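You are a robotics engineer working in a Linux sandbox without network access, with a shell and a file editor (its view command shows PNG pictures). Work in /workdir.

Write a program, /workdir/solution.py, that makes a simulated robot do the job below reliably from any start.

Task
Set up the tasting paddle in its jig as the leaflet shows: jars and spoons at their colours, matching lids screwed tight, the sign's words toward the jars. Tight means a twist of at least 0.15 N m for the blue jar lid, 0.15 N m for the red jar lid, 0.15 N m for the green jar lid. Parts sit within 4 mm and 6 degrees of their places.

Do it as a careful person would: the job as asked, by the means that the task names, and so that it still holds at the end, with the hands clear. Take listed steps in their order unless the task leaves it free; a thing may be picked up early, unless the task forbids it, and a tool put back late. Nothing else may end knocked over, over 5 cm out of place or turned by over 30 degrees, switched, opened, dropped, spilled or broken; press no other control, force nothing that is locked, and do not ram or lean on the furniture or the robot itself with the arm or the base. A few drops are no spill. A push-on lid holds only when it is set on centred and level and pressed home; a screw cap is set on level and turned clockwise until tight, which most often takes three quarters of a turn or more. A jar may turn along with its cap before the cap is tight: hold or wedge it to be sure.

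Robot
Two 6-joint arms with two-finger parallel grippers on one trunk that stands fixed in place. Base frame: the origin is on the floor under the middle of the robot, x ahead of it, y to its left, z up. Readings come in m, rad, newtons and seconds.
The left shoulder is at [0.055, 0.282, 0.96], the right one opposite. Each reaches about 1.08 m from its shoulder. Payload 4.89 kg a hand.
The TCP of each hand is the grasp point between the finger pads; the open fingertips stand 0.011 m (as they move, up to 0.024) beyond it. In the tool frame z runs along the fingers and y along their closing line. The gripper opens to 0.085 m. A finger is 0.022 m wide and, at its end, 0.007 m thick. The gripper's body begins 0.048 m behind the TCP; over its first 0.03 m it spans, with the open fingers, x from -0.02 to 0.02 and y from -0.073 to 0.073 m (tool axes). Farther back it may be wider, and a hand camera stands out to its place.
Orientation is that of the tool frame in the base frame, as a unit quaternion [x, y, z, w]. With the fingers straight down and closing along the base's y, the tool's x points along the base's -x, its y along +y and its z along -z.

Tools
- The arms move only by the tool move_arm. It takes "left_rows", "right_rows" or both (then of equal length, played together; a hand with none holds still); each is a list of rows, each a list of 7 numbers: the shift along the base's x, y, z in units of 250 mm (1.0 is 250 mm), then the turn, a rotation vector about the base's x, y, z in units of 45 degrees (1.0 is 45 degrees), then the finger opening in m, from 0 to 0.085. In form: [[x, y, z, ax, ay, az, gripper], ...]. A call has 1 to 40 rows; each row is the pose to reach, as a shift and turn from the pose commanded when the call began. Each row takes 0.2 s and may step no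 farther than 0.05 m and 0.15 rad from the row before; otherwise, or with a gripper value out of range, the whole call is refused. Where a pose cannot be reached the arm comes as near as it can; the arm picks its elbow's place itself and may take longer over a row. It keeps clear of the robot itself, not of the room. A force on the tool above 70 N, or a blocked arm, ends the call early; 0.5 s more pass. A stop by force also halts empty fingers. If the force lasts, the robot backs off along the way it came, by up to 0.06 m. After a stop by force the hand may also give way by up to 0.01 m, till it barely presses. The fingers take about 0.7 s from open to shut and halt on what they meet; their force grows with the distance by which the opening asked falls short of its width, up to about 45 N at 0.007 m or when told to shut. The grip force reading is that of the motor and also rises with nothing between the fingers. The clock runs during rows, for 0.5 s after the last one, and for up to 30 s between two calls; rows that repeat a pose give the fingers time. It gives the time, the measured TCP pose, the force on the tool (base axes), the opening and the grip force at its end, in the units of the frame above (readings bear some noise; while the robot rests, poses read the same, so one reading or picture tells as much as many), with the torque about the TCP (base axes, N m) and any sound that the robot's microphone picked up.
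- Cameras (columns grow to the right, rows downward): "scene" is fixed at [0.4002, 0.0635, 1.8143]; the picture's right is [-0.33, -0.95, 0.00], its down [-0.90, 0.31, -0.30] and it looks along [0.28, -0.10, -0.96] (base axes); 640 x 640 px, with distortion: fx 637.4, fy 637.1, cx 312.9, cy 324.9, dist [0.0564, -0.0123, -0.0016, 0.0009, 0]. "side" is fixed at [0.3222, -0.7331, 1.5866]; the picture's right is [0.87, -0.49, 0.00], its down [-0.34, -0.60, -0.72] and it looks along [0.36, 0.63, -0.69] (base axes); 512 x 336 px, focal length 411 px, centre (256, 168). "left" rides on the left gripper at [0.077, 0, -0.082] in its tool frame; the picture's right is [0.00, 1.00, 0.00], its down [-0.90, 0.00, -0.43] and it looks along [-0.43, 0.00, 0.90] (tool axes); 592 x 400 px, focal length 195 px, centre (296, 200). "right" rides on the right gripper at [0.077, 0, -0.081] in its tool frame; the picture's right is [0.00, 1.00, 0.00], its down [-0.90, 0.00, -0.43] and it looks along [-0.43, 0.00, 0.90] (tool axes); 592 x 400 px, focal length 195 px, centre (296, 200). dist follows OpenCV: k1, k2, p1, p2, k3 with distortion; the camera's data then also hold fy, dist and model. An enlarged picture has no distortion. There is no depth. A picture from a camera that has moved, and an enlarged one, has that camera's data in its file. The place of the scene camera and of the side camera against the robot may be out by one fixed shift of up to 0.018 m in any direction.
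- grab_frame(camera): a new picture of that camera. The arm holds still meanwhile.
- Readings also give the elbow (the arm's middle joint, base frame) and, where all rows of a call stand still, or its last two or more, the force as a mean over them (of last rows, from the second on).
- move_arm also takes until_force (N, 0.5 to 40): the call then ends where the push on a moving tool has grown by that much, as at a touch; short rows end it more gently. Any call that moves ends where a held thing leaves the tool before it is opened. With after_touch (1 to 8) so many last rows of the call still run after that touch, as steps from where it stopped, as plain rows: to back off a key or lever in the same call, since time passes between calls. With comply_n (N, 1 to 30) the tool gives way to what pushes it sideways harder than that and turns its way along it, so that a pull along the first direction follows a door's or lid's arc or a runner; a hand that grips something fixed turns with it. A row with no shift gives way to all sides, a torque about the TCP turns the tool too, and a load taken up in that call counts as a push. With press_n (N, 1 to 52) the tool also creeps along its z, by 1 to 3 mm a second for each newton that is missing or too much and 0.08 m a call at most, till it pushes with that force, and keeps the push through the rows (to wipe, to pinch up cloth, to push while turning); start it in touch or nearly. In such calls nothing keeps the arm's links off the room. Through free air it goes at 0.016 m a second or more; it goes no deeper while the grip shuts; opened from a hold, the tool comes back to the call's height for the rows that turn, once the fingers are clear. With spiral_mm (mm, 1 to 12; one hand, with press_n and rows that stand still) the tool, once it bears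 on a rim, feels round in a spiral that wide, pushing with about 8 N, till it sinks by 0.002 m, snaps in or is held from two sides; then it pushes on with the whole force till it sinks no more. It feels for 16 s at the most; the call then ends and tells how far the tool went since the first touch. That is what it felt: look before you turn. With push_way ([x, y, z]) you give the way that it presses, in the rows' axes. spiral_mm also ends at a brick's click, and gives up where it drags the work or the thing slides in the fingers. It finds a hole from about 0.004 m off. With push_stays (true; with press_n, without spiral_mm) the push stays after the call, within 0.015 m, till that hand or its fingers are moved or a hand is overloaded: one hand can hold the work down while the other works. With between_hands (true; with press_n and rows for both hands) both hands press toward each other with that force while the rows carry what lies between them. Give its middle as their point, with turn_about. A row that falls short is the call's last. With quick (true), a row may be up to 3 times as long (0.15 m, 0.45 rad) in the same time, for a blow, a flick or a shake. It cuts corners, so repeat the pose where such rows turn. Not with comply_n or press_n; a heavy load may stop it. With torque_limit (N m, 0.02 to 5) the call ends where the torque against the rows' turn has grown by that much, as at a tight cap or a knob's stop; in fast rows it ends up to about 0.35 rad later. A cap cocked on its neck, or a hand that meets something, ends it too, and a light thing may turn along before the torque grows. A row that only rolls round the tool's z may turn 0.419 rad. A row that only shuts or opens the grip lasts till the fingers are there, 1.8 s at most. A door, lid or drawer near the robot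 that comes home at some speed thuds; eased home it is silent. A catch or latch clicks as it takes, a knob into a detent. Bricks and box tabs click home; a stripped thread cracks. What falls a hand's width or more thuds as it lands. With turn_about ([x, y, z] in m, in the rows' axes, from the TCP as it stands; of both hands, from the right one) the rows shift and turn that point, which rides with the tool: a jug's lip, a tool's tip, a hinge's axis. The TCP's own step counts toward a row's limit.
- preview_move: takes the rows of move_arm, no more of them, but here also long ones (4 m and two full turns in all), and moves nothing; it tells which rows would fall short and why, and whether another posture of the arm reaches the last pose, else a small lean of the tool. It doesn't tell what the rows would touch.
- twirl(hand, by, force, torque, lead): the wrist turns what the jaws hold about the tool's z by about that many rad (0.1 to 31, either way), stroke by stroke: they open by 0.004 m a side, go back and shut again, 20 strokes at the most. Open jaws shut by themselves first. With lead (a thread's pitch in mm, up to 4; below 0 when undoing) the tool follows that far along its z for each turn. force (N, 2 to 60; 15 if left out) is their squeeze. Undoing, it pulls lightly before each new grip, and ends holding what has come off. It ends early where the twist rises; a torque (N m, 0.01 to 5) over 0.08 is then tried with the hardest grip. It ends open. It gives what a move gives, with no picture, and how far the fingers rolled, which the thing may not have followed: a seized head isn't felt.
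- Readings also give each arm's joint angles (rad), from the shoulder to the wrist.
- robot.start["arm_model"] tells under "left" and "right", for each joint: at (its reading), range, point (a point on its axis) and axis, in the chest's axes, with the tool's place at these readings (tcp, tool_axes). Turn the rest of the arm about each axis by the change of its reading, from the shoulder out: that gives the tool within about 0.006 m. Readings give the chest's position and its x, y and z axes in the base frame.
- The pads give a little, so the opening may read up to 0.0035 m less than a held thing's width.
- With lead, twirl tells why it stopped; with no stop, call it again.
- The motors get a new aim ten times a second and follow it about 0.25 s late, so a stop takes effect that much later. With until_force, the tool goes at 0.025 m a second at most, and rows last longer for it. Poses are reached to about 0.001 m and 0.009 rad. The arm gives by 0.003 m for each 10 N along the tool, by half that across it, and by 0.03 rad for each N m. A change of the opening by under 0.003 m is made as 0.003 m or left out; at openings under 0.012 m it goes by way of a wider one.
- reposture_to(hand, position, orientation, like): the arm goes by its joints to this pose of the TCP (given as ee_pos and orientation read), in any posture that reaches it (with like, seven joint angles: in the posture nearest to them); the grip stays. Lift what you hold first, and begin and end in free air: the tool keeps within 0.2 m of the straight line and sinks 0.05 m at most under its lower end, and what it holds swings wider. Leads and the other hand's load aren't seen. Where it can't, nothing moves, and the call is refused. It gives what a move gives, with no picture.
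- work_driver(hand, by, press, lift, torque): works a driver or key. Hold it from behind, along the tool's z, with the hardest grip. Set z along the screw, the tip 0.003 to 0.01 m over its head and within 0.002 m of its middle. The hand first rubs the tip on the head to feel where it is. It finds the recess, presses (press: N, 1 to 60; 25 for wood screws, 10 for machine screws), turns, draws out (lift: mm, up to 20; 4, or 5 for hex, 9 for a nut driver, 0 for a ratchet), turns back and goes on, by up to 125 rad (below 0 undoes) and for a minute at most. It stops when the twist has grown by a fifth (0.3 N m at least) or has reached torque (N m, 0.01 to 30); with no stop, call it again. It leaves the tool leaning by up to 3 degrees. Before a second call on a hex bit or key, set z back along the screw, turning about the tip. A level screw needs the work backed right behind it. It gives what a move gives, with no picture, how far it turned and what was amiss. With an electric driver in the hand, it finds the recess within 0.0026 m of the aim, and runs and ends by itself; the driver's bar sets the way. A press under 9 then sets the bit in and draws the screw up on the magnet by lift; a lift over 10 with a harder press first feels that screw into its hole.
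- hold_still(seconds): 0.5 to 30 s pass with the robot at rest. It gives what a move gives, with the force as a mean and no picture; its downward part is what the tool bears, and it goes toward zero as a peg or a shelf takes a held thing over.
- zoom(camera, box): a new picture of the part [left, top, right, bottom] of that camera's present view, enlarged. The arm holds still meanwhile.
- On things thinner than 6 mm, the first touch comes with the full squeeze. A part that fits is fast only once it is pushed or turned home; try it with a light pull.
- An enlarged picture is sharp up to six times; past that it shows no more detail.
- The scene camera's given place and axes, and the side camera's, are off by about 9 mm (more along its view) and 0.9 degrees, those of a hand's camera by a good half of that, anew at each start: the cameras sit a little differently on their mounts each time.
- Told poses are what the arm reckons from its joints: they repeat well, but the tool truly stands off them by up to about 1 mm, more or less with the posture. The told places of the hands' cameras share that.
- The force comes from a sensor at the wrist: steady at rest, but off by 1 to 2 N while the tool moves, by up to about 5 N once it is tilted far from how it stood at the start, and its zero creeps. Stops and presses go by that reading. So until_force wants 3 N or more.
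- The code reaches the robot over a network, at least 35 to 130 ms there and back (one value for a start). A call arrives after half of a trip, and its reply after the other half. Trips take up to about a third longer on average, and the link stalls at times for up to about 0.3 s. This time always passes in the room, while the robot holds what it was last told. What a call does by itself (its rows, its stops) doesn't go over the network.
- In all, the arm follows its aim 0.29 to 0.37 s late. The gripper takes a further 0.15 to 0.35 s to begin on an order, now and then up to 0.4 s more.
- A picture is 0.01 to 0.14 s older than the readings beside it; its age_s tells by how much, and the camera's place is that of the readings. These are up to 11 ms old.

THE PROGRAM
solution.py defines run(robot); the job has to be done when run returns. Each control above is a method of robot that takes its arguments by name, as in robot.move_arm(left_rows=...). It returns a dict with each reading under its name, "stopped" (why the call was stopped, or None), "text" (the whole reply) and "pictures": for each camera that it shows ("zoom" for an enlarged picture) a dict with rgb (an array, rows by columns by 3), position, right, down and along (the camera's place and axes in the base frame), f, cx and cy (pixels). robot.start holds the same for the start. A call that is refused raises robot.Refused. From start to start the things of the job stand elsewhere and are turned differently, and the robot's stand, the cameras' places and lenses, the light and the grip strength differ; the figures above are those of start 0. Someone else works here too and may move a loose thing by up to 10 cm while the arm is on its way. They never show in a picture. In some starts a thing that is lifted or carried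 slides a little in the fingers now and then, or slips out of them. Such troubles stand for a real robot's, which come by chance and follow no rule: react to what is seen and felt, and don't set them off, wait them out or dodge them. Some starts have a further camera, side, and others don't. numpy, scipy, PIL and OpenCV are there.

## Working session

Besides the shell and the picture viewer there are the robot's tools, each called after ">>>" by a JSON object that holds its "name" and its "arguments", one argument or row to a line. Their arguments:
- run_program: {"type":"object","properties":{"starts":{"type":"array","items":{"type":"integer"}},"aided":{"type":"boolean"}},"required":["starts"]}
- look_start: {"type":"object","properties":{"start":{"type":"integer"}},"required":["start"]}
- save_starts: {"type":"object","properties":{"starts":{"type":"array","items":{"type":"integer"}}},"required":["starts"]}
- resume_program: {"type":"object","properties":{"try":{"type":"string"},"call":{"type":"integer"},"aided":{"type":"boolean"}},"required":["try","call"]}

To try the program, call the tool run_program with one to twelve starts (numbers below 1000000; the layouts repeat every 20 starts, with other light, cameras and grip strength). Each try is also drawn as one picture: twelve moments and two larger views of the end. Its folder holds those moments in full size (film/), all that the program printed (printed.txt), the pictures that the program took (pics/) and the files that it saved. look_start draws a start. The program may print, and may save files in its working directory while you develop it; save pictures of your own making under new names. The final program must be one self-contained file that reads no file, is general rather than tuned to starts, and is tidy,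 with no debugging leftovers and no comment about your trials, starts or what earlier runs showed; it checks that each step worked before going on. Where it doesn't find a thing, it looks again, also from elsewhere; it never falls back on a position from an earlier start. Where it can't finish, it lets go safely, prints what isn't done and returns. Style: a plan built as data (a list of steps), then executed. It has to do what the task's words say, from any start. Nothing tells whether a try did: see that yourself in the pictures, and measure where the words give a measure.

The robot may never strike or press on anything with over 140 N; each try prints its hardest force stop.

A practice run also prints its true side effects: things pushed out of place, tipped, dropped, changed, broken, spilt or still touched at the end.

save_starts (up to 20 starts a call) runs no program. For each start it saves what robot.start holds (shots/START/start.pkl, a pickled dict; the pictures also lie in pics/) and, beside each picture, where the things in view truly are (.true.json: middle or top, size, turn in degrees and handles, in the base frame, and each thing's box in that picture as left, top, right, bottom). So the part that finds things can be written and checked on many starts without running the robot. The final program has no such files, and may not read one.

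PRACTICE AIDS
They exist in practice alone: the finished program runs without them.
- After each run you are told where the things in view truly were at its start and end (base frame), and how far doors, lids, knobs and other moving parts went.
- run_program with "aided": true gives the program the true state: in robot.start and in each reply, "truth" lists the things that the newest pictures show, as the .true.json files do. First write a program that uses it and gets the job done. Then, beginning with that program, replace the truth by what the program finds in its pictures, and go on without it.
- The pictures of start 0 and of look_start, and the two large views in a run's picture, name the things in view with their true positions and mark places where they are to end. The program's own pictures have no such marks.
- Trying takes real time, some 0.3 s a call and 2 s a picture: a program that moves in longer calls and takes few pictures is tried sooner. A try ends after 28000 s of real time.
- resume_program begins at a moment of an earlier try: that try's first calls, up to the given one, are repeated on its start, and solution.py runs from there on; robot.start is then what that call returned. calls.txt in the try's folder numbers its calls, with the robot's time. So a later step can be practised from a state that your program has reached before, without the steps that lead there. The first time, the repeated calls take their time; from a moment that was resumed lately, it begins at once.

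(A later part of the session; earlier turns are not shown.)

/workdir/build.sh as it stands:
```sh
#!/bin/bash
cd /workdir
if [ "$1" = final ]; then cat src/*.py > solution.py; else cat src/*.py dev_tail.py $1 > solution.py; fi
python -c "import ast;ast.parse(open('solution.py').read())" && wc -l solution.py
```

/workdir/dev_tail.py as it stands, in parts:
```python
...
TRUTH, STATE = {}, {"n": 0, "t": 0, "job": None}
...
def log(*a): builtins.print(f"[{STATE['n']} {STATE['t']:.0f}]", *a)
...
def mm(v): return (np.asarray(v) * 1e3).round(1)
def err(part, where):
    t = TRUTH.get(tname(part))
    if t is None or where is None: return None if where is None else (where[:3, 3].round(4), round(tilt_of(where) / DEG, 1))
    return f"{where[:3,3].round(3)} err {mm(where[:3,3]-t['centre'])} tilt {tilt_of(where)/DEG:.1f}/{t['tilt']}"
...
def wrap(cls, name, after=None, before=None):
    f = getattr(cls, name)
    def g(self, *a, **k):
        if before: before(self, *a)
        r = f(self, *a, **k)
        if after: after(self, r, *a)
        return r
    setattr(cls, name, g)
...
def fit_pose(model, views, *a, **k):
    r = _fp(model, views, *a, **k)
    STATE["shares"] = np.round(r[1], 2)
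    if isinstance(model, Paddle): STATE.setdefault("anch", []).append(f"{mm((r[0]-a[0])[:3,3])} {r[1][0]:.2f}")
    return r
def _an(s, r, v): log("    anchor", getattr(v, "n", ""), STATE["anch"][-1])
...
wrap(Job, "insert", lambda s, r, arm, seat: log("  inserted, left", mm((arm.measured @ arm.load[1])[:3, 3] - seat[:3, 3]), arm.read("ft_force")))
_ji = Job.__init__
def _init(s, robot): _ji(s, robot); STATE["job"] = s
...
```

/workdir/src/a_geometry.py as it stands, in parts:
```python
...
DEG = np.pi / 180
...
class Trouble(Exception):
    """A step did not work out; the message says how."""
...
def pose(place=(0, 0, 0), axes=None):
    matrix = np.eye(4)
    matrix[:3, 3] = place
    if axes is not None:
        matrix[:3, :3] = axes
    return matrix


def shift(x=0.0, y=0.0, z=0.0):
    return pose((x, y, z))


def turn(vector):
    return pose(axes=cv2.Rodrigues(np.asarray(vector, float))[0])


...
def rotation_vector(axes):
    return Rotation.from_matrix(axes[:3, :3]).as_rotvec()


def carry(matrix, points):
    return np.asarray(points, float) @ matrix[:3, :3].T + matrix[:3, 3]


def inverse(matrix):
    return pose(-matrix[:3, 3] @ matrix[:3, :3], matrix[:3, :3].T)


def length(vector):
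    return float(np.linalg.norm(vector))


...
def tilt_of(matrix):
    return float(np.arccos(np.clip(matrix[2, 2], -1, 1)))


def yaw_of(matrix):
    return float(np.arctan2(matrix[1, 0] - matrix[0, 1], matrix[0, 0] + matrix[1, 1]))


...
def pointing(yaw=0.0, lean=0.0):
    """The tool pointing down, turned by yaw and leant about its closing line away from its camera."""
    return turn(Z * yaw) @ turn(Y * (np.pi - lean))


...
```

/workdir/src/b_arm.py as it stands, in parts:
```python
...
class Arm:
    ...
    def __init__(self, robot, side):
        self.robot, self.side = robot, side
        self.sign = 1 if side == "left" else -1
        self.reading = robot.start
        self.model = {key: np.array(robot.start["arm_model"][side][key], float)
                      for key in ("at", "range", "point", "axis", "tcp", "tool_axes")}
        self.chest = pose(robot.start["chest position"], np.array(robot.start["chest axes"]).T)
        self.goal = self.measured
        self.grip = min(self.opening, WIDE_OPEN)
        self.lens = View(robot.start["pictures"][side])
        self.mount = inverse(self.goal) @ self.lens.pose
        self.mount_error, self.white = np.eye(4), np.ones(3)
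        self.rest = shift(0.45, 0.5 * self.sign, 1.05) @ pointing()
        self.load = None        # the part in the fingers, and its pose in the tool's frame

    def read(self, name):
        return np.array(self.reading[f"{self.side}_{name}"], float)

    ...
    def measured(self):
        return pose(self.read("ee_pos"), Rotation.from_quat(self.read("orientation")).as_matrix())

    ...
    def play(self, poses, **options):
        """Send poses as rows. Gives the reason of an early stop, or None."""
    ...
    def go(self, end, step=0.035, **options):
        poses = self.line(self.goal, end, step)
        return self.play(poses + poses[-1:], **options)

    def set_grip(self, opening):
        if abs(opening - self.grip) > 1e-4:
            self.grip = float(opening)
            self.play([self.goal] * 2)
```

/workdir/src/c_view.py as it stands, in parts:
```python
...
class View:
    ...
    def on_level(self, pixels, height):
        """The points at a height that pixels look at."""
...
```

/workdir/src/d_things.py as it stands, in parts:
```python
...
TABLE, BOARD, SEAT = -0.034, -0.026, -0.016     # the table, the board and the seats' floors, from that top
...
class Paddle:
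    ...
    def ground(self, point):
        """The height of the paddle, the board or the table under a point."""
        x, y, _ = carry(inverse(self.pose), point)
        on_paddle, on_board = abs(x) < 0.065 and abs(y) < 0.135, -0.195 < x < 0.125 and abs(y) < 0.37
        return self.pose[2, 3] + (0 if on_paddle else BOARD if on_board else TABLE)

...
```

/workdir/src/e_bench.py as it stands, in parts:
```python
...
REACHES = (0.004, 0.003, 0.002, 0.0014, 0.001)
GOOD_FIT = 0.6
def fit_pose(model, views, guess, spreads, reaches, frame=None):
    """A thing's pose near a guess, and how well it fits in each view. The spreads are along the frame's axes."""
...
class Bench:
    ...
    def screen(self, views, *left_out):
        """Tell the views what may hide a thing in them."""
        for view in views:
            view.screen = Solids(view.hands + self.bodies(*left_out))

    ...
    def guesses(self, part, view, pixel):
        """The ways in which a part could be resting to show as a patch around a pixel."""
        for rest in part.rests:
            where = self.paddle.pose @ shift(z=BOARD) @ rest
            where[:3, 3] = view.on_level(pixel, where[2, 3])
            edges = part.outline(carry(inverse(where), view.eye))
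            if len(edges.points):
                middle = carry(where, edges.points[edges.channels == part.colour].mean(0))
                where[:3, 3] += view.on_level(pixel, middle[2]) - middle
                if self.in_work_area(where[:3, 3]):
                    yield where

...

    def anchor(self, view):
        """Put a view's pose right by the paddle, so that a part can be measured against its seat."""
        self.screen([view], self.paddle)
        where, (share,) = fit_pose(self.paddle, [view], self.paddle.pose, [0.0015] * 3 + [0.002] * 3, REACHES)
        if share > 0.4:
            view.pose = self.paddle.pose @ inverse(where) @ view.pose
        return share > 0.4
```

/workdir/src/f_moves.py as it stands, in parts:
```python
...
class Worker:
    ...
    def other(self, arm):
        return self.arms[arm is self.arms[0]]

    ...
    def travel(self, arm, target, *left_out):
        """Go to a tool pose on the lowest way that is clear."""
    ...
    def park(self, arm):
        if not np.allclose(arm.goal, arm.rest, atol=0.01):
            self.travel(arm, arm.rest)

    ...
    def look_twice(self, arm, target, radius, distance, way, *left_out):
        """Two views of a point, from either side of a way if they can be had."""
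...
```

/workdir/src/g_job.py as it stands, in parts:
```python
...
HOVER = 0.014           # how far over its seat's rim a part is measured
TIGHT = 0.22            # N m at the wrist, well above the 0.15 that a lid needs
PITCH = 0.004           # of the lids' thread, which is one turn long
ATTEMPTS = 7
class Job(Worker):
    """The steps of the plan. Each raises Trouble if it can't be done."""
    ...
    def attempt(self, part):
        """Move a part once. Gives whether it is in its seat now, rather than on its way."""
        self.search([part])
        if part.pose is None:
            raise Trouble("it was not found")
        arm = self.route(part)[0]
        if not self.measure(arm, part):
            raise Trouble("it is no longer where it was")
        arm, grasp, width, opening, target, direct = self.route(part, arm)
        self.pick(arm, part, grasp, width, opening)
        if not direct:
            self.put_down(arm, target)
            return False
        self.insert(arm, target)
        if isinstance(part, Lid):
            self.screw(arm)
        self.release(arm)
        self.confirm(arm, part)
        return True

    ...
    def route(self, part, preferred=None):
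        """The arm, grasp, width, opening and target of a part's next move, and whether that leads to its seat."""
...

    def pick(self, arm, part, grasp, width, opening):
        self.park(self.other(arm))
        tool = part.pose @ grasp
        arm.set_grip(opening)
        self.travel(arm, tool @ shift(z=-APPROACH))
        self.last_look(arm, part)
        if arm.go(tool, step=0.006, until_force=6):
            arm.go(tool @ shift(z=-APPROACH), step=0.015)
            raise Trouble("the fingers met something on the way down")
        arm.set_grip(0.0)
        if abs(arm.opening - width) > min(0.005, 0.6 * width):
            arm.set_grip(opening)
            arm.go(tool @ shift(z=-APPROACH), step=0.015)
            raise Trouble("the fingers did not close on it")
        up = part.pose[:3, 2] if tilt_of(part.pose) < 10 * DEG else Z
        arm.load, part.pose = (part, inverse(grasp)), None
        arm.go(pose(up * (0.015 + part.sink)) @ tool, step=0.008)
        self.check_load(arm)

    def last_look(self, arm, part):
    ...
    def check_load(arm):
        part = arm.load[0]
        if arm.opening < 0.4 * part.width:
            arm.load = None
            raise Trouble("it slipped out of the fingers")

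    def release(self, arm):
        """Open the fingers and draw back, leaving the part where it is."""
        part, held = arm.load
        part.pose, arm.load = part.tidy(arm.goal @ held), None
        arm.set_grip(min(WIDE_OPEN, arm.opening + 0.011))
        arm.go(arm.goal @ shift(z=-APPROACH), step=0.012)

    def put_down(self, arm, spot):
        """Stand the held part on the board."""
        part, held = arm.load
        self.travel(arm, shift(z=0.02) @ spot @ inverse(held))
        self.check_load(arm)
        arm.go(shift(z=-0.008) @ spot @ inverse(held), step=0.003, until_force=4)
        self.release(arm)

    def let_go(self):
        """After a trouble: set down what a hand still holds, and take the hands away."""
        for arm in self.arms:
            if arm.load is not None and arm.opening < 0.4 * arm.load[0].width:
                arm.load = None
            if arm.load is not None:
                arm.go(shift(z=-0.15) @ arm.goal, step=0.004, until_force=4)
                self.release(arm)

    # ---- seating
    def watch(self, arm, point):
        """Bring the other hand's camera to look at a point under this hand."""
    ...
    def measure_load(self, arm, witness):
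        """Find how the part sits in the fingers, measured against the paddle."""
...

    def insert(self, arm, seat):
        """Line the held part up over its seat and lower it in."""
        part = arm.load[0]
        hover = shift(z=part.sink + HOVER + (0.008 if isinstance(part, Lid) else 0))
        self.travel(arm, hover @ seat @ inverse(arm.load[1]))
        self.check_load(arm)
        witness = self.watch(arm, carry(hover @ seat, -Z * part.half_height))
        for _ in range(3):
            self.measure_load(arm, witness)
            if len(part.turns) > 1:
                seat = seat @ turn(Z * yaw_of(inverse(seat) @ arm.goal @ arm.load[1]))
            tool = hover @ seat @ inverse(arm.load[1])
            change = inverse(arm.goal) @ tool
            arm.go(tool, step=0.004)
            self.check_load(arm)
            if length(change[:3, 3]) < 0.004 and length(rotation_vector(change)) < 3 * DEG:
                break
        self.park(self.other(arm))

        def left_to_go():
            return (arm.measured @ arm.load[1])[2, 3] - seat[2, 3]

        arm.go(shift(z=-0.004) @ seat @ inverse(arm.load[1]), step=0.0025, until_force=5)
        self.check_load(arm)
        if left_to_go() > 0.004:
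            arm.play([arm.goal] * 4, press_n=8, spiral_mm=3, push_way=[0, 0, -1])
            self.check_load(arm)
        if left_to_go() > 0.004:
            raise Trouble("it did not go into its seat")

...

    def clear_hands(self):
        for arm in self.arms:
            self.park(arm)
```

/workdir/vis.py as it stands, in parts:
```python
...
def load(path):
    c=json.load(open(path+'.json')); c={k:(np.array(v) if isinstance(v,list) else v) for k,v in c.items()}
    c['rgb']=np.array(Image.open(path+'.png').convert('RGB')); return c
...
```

>>> {"name": "resume_program", "arguments": {
  "try": "010_start9",
  "call": 174,
  "aided": true
}}

```text
start 9: the program ran to its end; ended at 634 s after 82 calls; force stops 0; side effects: none; picture: runs/013_start9/film.png
truly, at the start (base frame, m): blue sample jar middle [0.619, 0.197, 0.773], turned 1.0 degrees; blue tasting spoon middle [0.763, -0.345, 0.798], turned -90.0 degrees; red sample jar middle [0.64, 0.321, 0.773], turned 66.0 degrees; red tasting spoon middle [0.763, -0.225, 0.798], turned -90.0 degrees; green sample jar middle [0.535, 0.185, 0.773], turned -23.0 degrees; green tasting spoon middle [0.763, -0.285, 0.798], turned -90.0 degrees; tasting sign middle [0.783, 0.235, 0.8], turned -90.0 degrees; blue jar lid middle [0.53, -0.254, 0.755], turned -113.0 degrees; red jar lid middle [0.595, -0.413, 0.747], turned 127.0 degrees; green jar lid middle [0.677, -0.209, 0.755], turned 97.0 degrees; tasting board middle [0.675, -0.025, 0.752], turned -90.0 degrees; walnut paddle middle [0.71, -0.025, 0.761], turned -90.0 degrees
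truly, at the end (base frame, m): blue sample jar middle [0.693, 0.054, 0.783], turned -112.0 degrees; blue tasting spoon middle [0.763, -0.344, 0.797], turned -90.0 degrees; red sample jar middle [0.693, -0.024, 0.783], turned 66.0 degrees; red tasting spoon middle [0.763, -0.224, 0.797], turned -90.0 degrees; green sample jar middle [0.693, -0.101, 0.783], turned -23.0 degrees; green tasting spoon middle [0.763, -0.284, 0.797], turned -90.0 degrees; tasting sign middle [0.782, 0.236, 0.8], turned -90.0 degrees; blue jar lid middle [0.693, 0.054, 0.805], turned 135.0 degrees; red jar lid middle [0.595, -0.413, 0.747], turned 127.0 degrees; green jar lid middle [0.677, -0.209, 0.755], turned 97.0 degrees; walnut paddle middle [0.709, -0.024, 0.761], turned -90.0 degrees; tasting board middle [0.675, -0.025, 0.752], turned -90.0 degrees; tasting leaflet middle [1.004, -0.105, 0.873], turned -97.0 degrees; orange t-shirt middle [0.665, -0.728, 0.768], its own corners (two of the hem, then the upper outer ends) [[0.667, -0.684, 0.742], [0.655, -0.754, 0.741], [0.731, -0.705, 0.751], [0.695, -0.654, 0.741]], the middle of its top edge [0.699, -0.672, 0.754], 19% lying open
-1.8 10.3] [ 0.13  0.07 -0.01]
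[211 566]   ! move_arm {'press_n': 10, 'torque_limit': 0.22} stopped in row 3 (left hand): the torque grew by the amount asked; the commanded pose is now the measured one  
[212 566]     stop turned -5.0 [0.692, 0.054, 0.805] -34.0 1 [0.675, -0.025] tcp [0.6912 0.0537 0.8231] 38 [ 1.8 -0.4  0.4] [ 0.14  0.02 -0.03]
[217 573]     10 0 4.5 0.22 wedged turned -5.0 [0.692, 0.055, 0.805] -34.0 2 [0.675, -0.025] tcp [0.69   0.0551 0.8234] 40 [ 1.1 -1.8  9.6] [0.18 0.09 0.06]
[218 574]   ! move_arm {'press_n': 10, 'torque_limit': 0.22} stopped in row 3 (left hand): the torque grew by the amount asked; the commanded pose is now the measured one  
[219 574]     stop turned -5.0 [0.692, 0.055, 0.805] -36.0 2 [0.675, -0.025] tcp [0.6902 0.0546 0.8234] 38 [ 0.4 -0.1 -0.2] [ 0.13 -0.12 -0.04]
[224 581]     10 0 4.5 0.3 wedged turned -5.0 [0.692, 0.055, 0.806] -36.0 3 [0.675, -0.025] tcp [0.6899 0.0545 0.8232] 40 [ 1.4 -2.   9.9] [0.08 0.04 0.03]
[226 587]     free turned -1.0 [0.692, 0.054, 0.805] -72.0 1 [0.675, -0.025] tcp [0.6904 0.0543 0.8227] 0 [ 1.2 -1.9  9.1] [0.08 0.05 0.14]
[232 598]     13 8 0 0.22 wedged turned -1.0 [0.692, 0.054, 0.805] -72.0 1 [0.675, -0.025] tcp [0.6912 0.053  0.8185] 40 [ 2.1 -7.1 11.8] [-0.09  0.    0.06]
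[233 600]   ! move_arm {'press_n': 13, 'torque_limit': 0.22} stopped in row 4 (left hand): the torque grew by the amount asked; the commanded pose is now the measured one  
[234 600]     stop turned 0.0 [0.692, 0.054, 0.805] -79.0 0 [0.675, -0.025] tcp [0.6912 0.053  0.8185] 33 [0.4 0.1 0.5] [ 0.01  0.04 -0.02]
[240 608]     13 8 0 0.26 wedged turned 0.0 [0.693, 0.054, 0.805] -79.0 0 [0.675, -0.025] tcp [0.692  0.053  0.8227] 40 [ 1.5 -4.3 14.6] [-0.07 -0.04 -0.01]
[241 610]   ! move_arm {'press_n': 13, 'torque_limit': 0.26} stopped in row 5 (left hand): the torque grew by the amount asked; the commanded pose is now the measured one  
[242 610]     stop turned 0.0 [0.693, 0.054, 0.805] -80.0 0 [0.675, -0.025] tcp [0.6924 0.0538 0.8212] 33 [0.7 0.6 0.7] [ 0.01  0.03 -0.01]
[248 619]     10 6 3 0.3 wedged turned -1.0 [0.692, 0.055, 0.805] -80.0 1 [0.675, -0.025] tcp [0.6901 0.0545 0.8236] 40 [ 3.3 -4.2  9.7] [-0.04  0.06  0.02]
[250 624]     free turned -1.0 [0.693, 0.055, 0.805] -112.0 1 [0.675, -0.025] tcp [0.6913 0.0547 0.8219] 0 [ 0.7 -6.9 11.2] [-0.04  0.14  0.14]
[256 634]      turned -1.0 [0.693, 0.054, 0.805] -112.0 0 [0.675, -0.025] tcp [0.6917 0.0523 0.8679] 0 [-0.1 -0.4 -0.8] [ 0.04  0.   -0.01]
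```

```bash
cd /workdir && cat runs/013*/printed.txt | sed 's/the torque grew.*//' | cut -c1-220; tail -5 runs/013*/calls.txt | cut -c1-300
```

```text
[181 520]     run down turned -16.0 [0.693, 0.054, 0.805] -30.0 0 [0.675, -0.025] tcp [0.6923 0.0517 0.8202] -125 [ 0.  -2.4  4.1] [-0.05  0.02  0.02]
[187 535]     10 11 0 0.18 wedged turned -16.0 [0.693, 0.054, 0.805] -31.0 1 [0.675, -0.025] tcp [0.6915 0.0531 0.8213] 40 [ 5.8 -7.8  9.1] [-0.17 -0.14 -0.06]
[188 537]   ! move_arm {'press_n': 10, 'torque_limit': 0.18} stopped in row 4 (left hand): 
[189 537]     stop turned -11.0 [0.693, 0.054, 0.805] -32.0 1 [0.675, -0.025] tcp [0.6916 0.0534 0.8213] 33 [ 1.  -0.3 -0.3] [ 0.08 -0.05 -0.03]
[195 545]     10 11 0 0.22 wedged turned -12.0 [0.692, 0.055, 0.805] -33.0 1 [0.675, -0.025] tcp [0.691  0.0534 0.8229] 40 [ 5.5 -8.1  9.6] [-0.18 -0.11 -0.03]
[196 547]   ! move_arm {'press_n': 10, 'torque_limit': 0.22} stopped in row 4 (left hand): 
[197 547]     stop turned -10.0 [0.693, 0.054, 0.805] -32.0 1 [0.675, -0.025] tcp [0.6922 0.0536 0.8228] 36 [ 2.   0.1 -0.7] [ 0.01 -0.04 -0.05]
[203 555]     10 11 0 0.26 wedged turned -9.0 [0.692, 0.055, 0.805] -32.0 1 [0.675, -0.025] tcp [0.6909 0.0533 0.8234] 40 [ 6.2 -7.1  9.6] [-0.22 -0.14 -0.01]
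[204 558]   ! move_arm {'press_n': 10, 'torque_limit': 0.26} stopped in row 5 (left hand): 
[205 558]     stop turned -7.0 [0.692, 0.054, 0.805] -34.0 1 [0.675, -0.025] tcp [0.6919 0.0537 0.8221] 29 [ 1.7 -0.7 -0.8] [ 0.04 -0.04 -0.01]
[210 565]     10 0 3 0.22 wedged turned -7.0 [0.692, 0.054, 0.805] -34.0 1 [0.675, -0.025] tcp [0.691  0.0537 0.823 ] 40 [ 1.  -1.8 10.3] [ 0.13  0.07 -0.01]
[211 566]   ! move_arm {'press_n': 10, 'torque_limit': 0.22} stopped in row 3 (left hand): 
[212 566]     stop turned -5.0 [0.692, 0.054, 0.805] -34.0 1 [0.675, -0.025] tcp [0.6912 0.0537 0.8231] 38 [ 1.8 -0.4  0.4] [ 0.14  0.02 -0.03]
[217 573]     10 0 4.5 0.22 wedged turned -5.0 [0.692, 0.055, 0.805] -34.0 2 [0.675, -0.025] tcp [0.69   0.0551 0.8234] 40 [ 1.1 -1.8  9.6] [0.18 0.09 0.06]
[218 574]   ! move_arm {'press_n': 10, 'torque_limit': 0.22} stopped in row 3 (left hand): 
[219 574]     stop turned -5.0 [0.692, 0.055, 0.805] -36.0 2 [0.675, -0.025] tcp [0.6902 0.0546 0.8234] 38 [ 0.4 -0.1 -0.2] [ 0.13 -0.12 -0.04]
[224 581]     10 0 4.5 0.3 wedged turned -5.0 [0.692, 0.055, 0.806] -36.0 3 [0.675, -0.025] tcp [0.6899 0.0545 0.8232] 40 [ 1.4 -2.   9.9] [0.08 0.04 0.03]
[226 587]     free turned -1.0 [0.692, 0.054, 0.805] -72.0 1 [0.675, -0.025] tcp [0.6904 0.0543 0.8227] 0 [ 1.2 -1.9  9.1] [0.08 0.05 0.14]
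[232 598]     13 8 0 0.22 wedged turned -1.0 [0.692, 0.054, 0.805] -72.0 1 [0.675, -0.025] tcp [0.6912 0.053  0.8185] 40 [ 2.1 -7.1 11.8] [-0.09  0.    0.06]
[233 600]   ! move_arm {'press_n': 13, 'torque_limit': 0.22} stopped in row 4 (left hand): 
[234 600]     stop turned 0.0 [0.692, 0.054, 0.805] -79.0 0 [0.675, -0.025] tcp [0.6912 0.053  0.8185] 33 [0.4 0.1 0.5] [ 0.01  0.04 -0.02]
[240 608]     13 8 0 0.26 wedged turned 0.0 [0.693, 0.054, 0.805] -79.0 0 [0.675, -0.025] tcp [0.692  0.053  0.8227] 40 [ 1.5 -4.3 14.6] [-0.07 -0.04 -0.01]
[241 610]   ! move_arm {'press_n': 13, 'torque_limit': 0.26} stopped in row 5 (left hand): 
[242 610]     stop turned 0.0 [0.693, 0.054, 0.805] -80.0 0 [0.675, -0.025] tcp [0.6924 0.0538 0.8212] 33 [0.7 0.6 0.7] [ 0.01  0.03 -0.01]
[248 619]     10 6 3 0.3 wedged turned -1.0 [0.692, 0.055, 0.805] -80.0 1 [0.675, -0.025] tcp [0.6901 0.0545 0.8236] 40 [ 3.3 -4.2  9.7] [-0.04  0.06  0.02]
[250 624]     free turned -1.0 [0.693, 0.055, 0.805] -112.0 1 [0.675, -0.025] tcp [0.6913 0.0547 0.8219] 0 [ 0.7 -6.9 11.2] [-0.04  0.14  0.14]
[256 634]      turned -1.0 [0.693, 0.054, 0.805] -112.0 0 [0.675, -0.025] tcp [0.6917 0.0523 0.8679] 0 [-0.1 -0.4 -0.8] [ 0.04  0.   -0.01]
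252 627.9 s move_arm
253 630.2 s move_arm
254 631.7 s move_arm
255 634.1 s move_arm
256 634.2 s zoom
```

```bash
cd /workdir
python - <<'EOF'
import re
p='/workdir/src/g_job.py'; s=open(p).read()
a=s.index("    def insert(self, arm, seat):"); b=s.index("    def clear_hands(self):")
new='''    def line_up(self, arm, seat):
        """Hold the part just over its seat, as the cameras see it. Gives the seat, turned as the part is."""
        part = arm.load[0]
        hover = shift(z=part.sink + HOVER + (0.008 if isinstance(part, Lid) else 0))
        self.travel(arm, hover @ seat @ inverse(arm.load[1]))
        self.check_load(arm)
        witness = self.watch(arm, carry(hover @ seat, -Z * part.half_height))
        for _ in range(4):
            self.measure_load(arm, witness)
            if len(part.turns) > 1:
                seat = seat @ turn(Z * yaw_of(inverse(seat) @ arm.goal @ arm.load[1]))
            tool = hover @ seat @ inverse(arm.load[1])
            change = inverse(arm.goal) @ tool
            arm.go(tool, step=0.004)
            self.check_load(arm)
            if length(change[:3, 3]) < 0.004 and length(rotation_vector(change)) < 3 * DEG:
                break
        return seat

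    def insert(self, arm, seat):
        """Lower the held part into its seat, feeling for the opening if it meets the rim."""
        def left_to_go():
            self.check_load(arm)
            return (arm.measured @ arm.load[1])[2, 3] - seat[2, 3]

        for _ in range(3):
            seat = self.line_up(arm, seat)
            above = arm.goal
            arm.go(shift(z=-0.004) @ seat @ inverse(arm.load[1]), step=0.0025, until_force=5)
            if left_to_go() > 0.004:
                arm.play([arm.goal] * 4, press_n=8, spiral_mm=3, push_way=[0, 0, -1])
            if left_to_go() < 0.004:
                self.park(self.other(arm))
                return
            arm.go(shift(z=above[2, 3] - arm.goal[2, 3]) @ arm.goal, step=0.006)
        raise Trouble("it did not go into its seat")

    def screw(self, arm):
        """Run the lid down under a light push, then wedge the jar against its recess and tighten."""
        part, held = arm.load
        middle = (arm.goal @ held)[:3, 3]
        arm.origin = None
        axis, seated = pose(middle), arm.measured[2, 3] - PITCH

        def regrip(yaw, height):
            arm.set_grip(part.width + 0.011)
            arm.go(shift(*middle[:2], height) @ pointing(yaw), step=0.01)
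            arm.set_grip(0.0)
            self.check_load(arm)

        def stroke(angle, step, press, aside=0.0):
            arm.play([axis @ turn(-Z * angle * t) @ inverse(axis) @ arm.goal @ shift(y=aside * t)
                      for t in np.linspace(0, 1, int(angle / step) + 3)[1:]], press_n=press)

        left = 360 * DEG
        while left > 30 * DEG:
            if left < 360 * DEG:
                regrip(min(125 * DEG, left - 60 * DEG), seated + PITCH * left / (360 * DEG))
            angle = min(yaw_of(arm.goal @ pointing()) + 125 * DEG, left)
            stroke(angle, 0.14, 5)
            left -= angle
        for press, wedge in TIGHTENING:
            regrip(60 * DEG, seated)
            stroke(0, 1, press, 0.0004 * wedge)
            twists = []
            while len(twists) < 9 and arm.goal[2, 3] > seated - 0.008:
                missing = wedge + arm.read("ft_force") @ arm.goal[:3, 1]
                stroke(14 * DEG, 0.06, press, np.clip(0.0003 * missing, -0.001, 0.001))
                twists.append(arm.read("wrist_torque")[2])
                if len(twists) >= 5 and np.mean(twists[-4:]) > TIGHT:
                    arm.go(shift(*middle[:2], arm.goal[2, 3] + 0.002) @ pose(axes=arm.goal[:3, :3]), step=0.002)
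                    return
        raise Trouble("it did not get tight")

    def confirm(self, arm, part):
        """Look whether a part sits in its seat."""
        def seat():
            return part.seat(self.bench.paddle) @ shift(z=-PITCH if isinstance(part, Lid) else 0)

        part.pose = seat()
        views = self.look_twice(arm, part.pose[:3, 3] + Z * 0.005, 0.08, 0.28, 0, part)
        if not views:
            raise Trouble("there is no view of its seat")
        self.bench.follow(views)
        for view in views:
            self.bench.anchor(view)
        part.pose = seat()
        self.bench.screen(views, part)
        where, shares = fit_pose(part, views, part.pose, [0.003] * 3 + [0.05] * 3, REACHES)
        off = (where - part.pose)[:3, 3]
        part.seated = np.mean(shares) > 0.5 and length(off) < 0.004 and off[2] < 0.0022 and tilt_of(where) < 5 * DEG
        if not part.seated:
            raise Trouble("it does not sit in its seat")

'''
s=s[:a]+new+s[b:]
s=s.replace('''TIGHT = 0.22            # N m at the wrist, well above the 0.15 that a lid needs
''','''TIGHT = 0.19            # N m at the wrist as the mean of four strokes, safely above the 0.15 that a lid needs
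TIGHTENING = [(11, 12), (12, 14), (12, 16), (13, 16)]      # N down and N sideways, round by round
''')
s=s.replace('''        arm, grasp, width, opening, target, direct = self.route(part, arm)
        self.pick(arm, part, grasp, width, opening)
        if not direct:
            self.put_down(arm, target)
            return False
        self.insert(arm, target)
        if isinstance(part, Lid):
''','''        arm, grasp, width, opening, target, direct = self.route(part, arm)
        on_its_jar = isinstance(part, Lid) and length((part.pose - part.seat(self.bench.paddle))[:3, 3]) < 0.006
        self.grab(arm, part, grasp, width, opening)
        if not on_its_jar:
            self.lift(arm)
            if not direct:
                self.put_down(arm, target)
                return False
            self.insert(arm, target)
        if isinstance(part, Lid):
''')
s=s.replace("    def pick(self, arm, part, grasp, width, opening):","    def grab(self, arm, part, grasp, width, opening):")
s=s.replace('''        up = part.pose[:3, 2] if tilt_of(part.pose) < 10 * DEG else Z
        arm.load, part.pose = (part, inverse(grasp)), None
        arm.go(pose(up * (0.015 + part.sink)) @ tool, step=0.008)
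        self.check_load(arm)
''','''        arm.load, arm.origin, part.pose = (part, inverse(grasp)), part.pose, None

    def lift(self, arm):
        up = arm.origin[:3, 2] if tilt_of(arm.origin) < 10 * DEG else Z
        arm.go(pose(up * (0.015 + arm.load[0].sink)) @ arm.goal, step=0.008)
        self.check_load(arm)
''')
s=s.replace('''        self.travel(arm, shift(z=0.02) @ spot @ inverse(held))
        self.check_load(arm)
        arm.go(shift(z=-0.008)''','''        self.travel(arm, shift(z=0.015 + part.sink) @ spot @ inverse(held))
        self.check_load(arm)
        arm.go(shift(z=-0.008)''')
s=s.replace('''        """After a trouble: set down what a hand still holds, and take the hands away."""
        for arm in self.arms:
            if arm.load is not None and arm.opening < 0.4 * arm.load[0].width:
                arm.load = None
            if arm.load is not None:
                arm.go(shift(z=-0.15) @ arm.goal, step=0.004, until_force=4)
                self.release(arm)
''','''        """After a trouble: put back what a hand still holds."""
        for arm in self.arms:
            if arm.load is not None and arm.opening < 0.4 * arm.load[0].width:
                arm.load = None
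            if arm.load is not None and arm.origin is None:
                self.release(arm)
            elif arm.load is not None:
                self.park(self.other(arm))
                self.put_down(arm, arm.origin)
''')
open(p,'w').write(s)
p='/workdir/src/b_arm.py'; s=open(p).read()
s=s.replace('''        self.load = None        # the part in the fingers, and its pose in the tool's frame
''','''        self.load = None        # the part in the fingers, and its pose in the tool's frame
        self.origin = None      # where that part was lifted from
''')
open(p,'w').write(s)
p='/workdir/src/e_bench.py'; s=open(p).read()
s=s.replace('''    def anchor(self, view):''','''    def follow(self, views):
        """Keep up with the paddle if it has been pushed a little."""
        self.screen(views, self.paddle)
        where, shares = fit_pose(self.paddle, views, self.paddle.pose, (0.006, 0.006, 1e-4, 1e-4, 1e-4, 0.01),
                                 (0.012, 0.009, 0.006) + REACHES[:3])
        if np.mean(shares) > GOOD_FIT and length((where - self.paddle.pose)[:3, 3]) > 0.003:
            moved, self.paddle.pose = where @ inverse(self.paddle.pose), where
            for part in self.parts.values():
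                if part.seated:
                    part.pose = moved @ part.pose

    def anchor(self, view):''')
s=s.replace('''        for rest in part.rests:
            where = self.paddle.pose @ shift(z=BOARD) @ rest
''','''        on_paddle = self.paddle.ground(view.on_level(pixel, self.paddle.pose[2, 3] + 0.01)) == self.paddle.pose[2, 3]
        for rest, level in product(part.rests, (BOARD, 0) if on_paddle else (BOARD,)):
            where = self.paddle.pose @ shift(z=level) @ rest
''')
open(p,'w').write(s)
p='/workdir/dev_tail.py'; s=open(p).read()
s=s.replace('''_ji = Job.__init__''','''def _cf0(s, arm, part): pass
def _fo(s, r, v): log("    follow", STATE["anch"][-1], s.paddle.pose[:3, 3])
wrap(Bench, "follow", _fo)
def _play(arm, r, poses):
    if STATE.get("screw"): log("    stroke", len(poses), round(yaw_of(arm.goal @ pointing()) / DEG), arm.measured[:3, 3], arm.read("ft_force"), arm.read("wrist_torque")[2], round(arm.opening, 4))
wrap(Arm, "play", _play)
def _sc1(s, r, arm): STATE["screw"] = False
wrap(Job, "screw", _sc1, lambda s, arm: STATE.update(screw=True))
wrap(Job, "let_go", None, lambda s: STATE.update(screw=False))
_ji = Job.__init__''')
s=s.replace('''    if isinstance(model, Paddle): STATE.setdefault("anch", []).append(f"{mm((r[0]-a[0])[:3,3])} {r[1][0]:.2f}")
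''','''    if isinstance(model, Paddle): STATE.setdefault("anch", []).append(f"{mm((r[0]-a[0])[:3,3])} {np.round(r[1],2)}")
    elif traceback.extract_stack(limit=2)[0].name == "confirm": log("confirm", model.name, mm((r[0]-a[0])[:3,3]), round(tilt_of(r[0])/DEG,1), STATE["shares"], err(model, r[0]))
''')
open(p,'w').write(s)
EOF
./build.sh
```

```text
1509 solution.py
```

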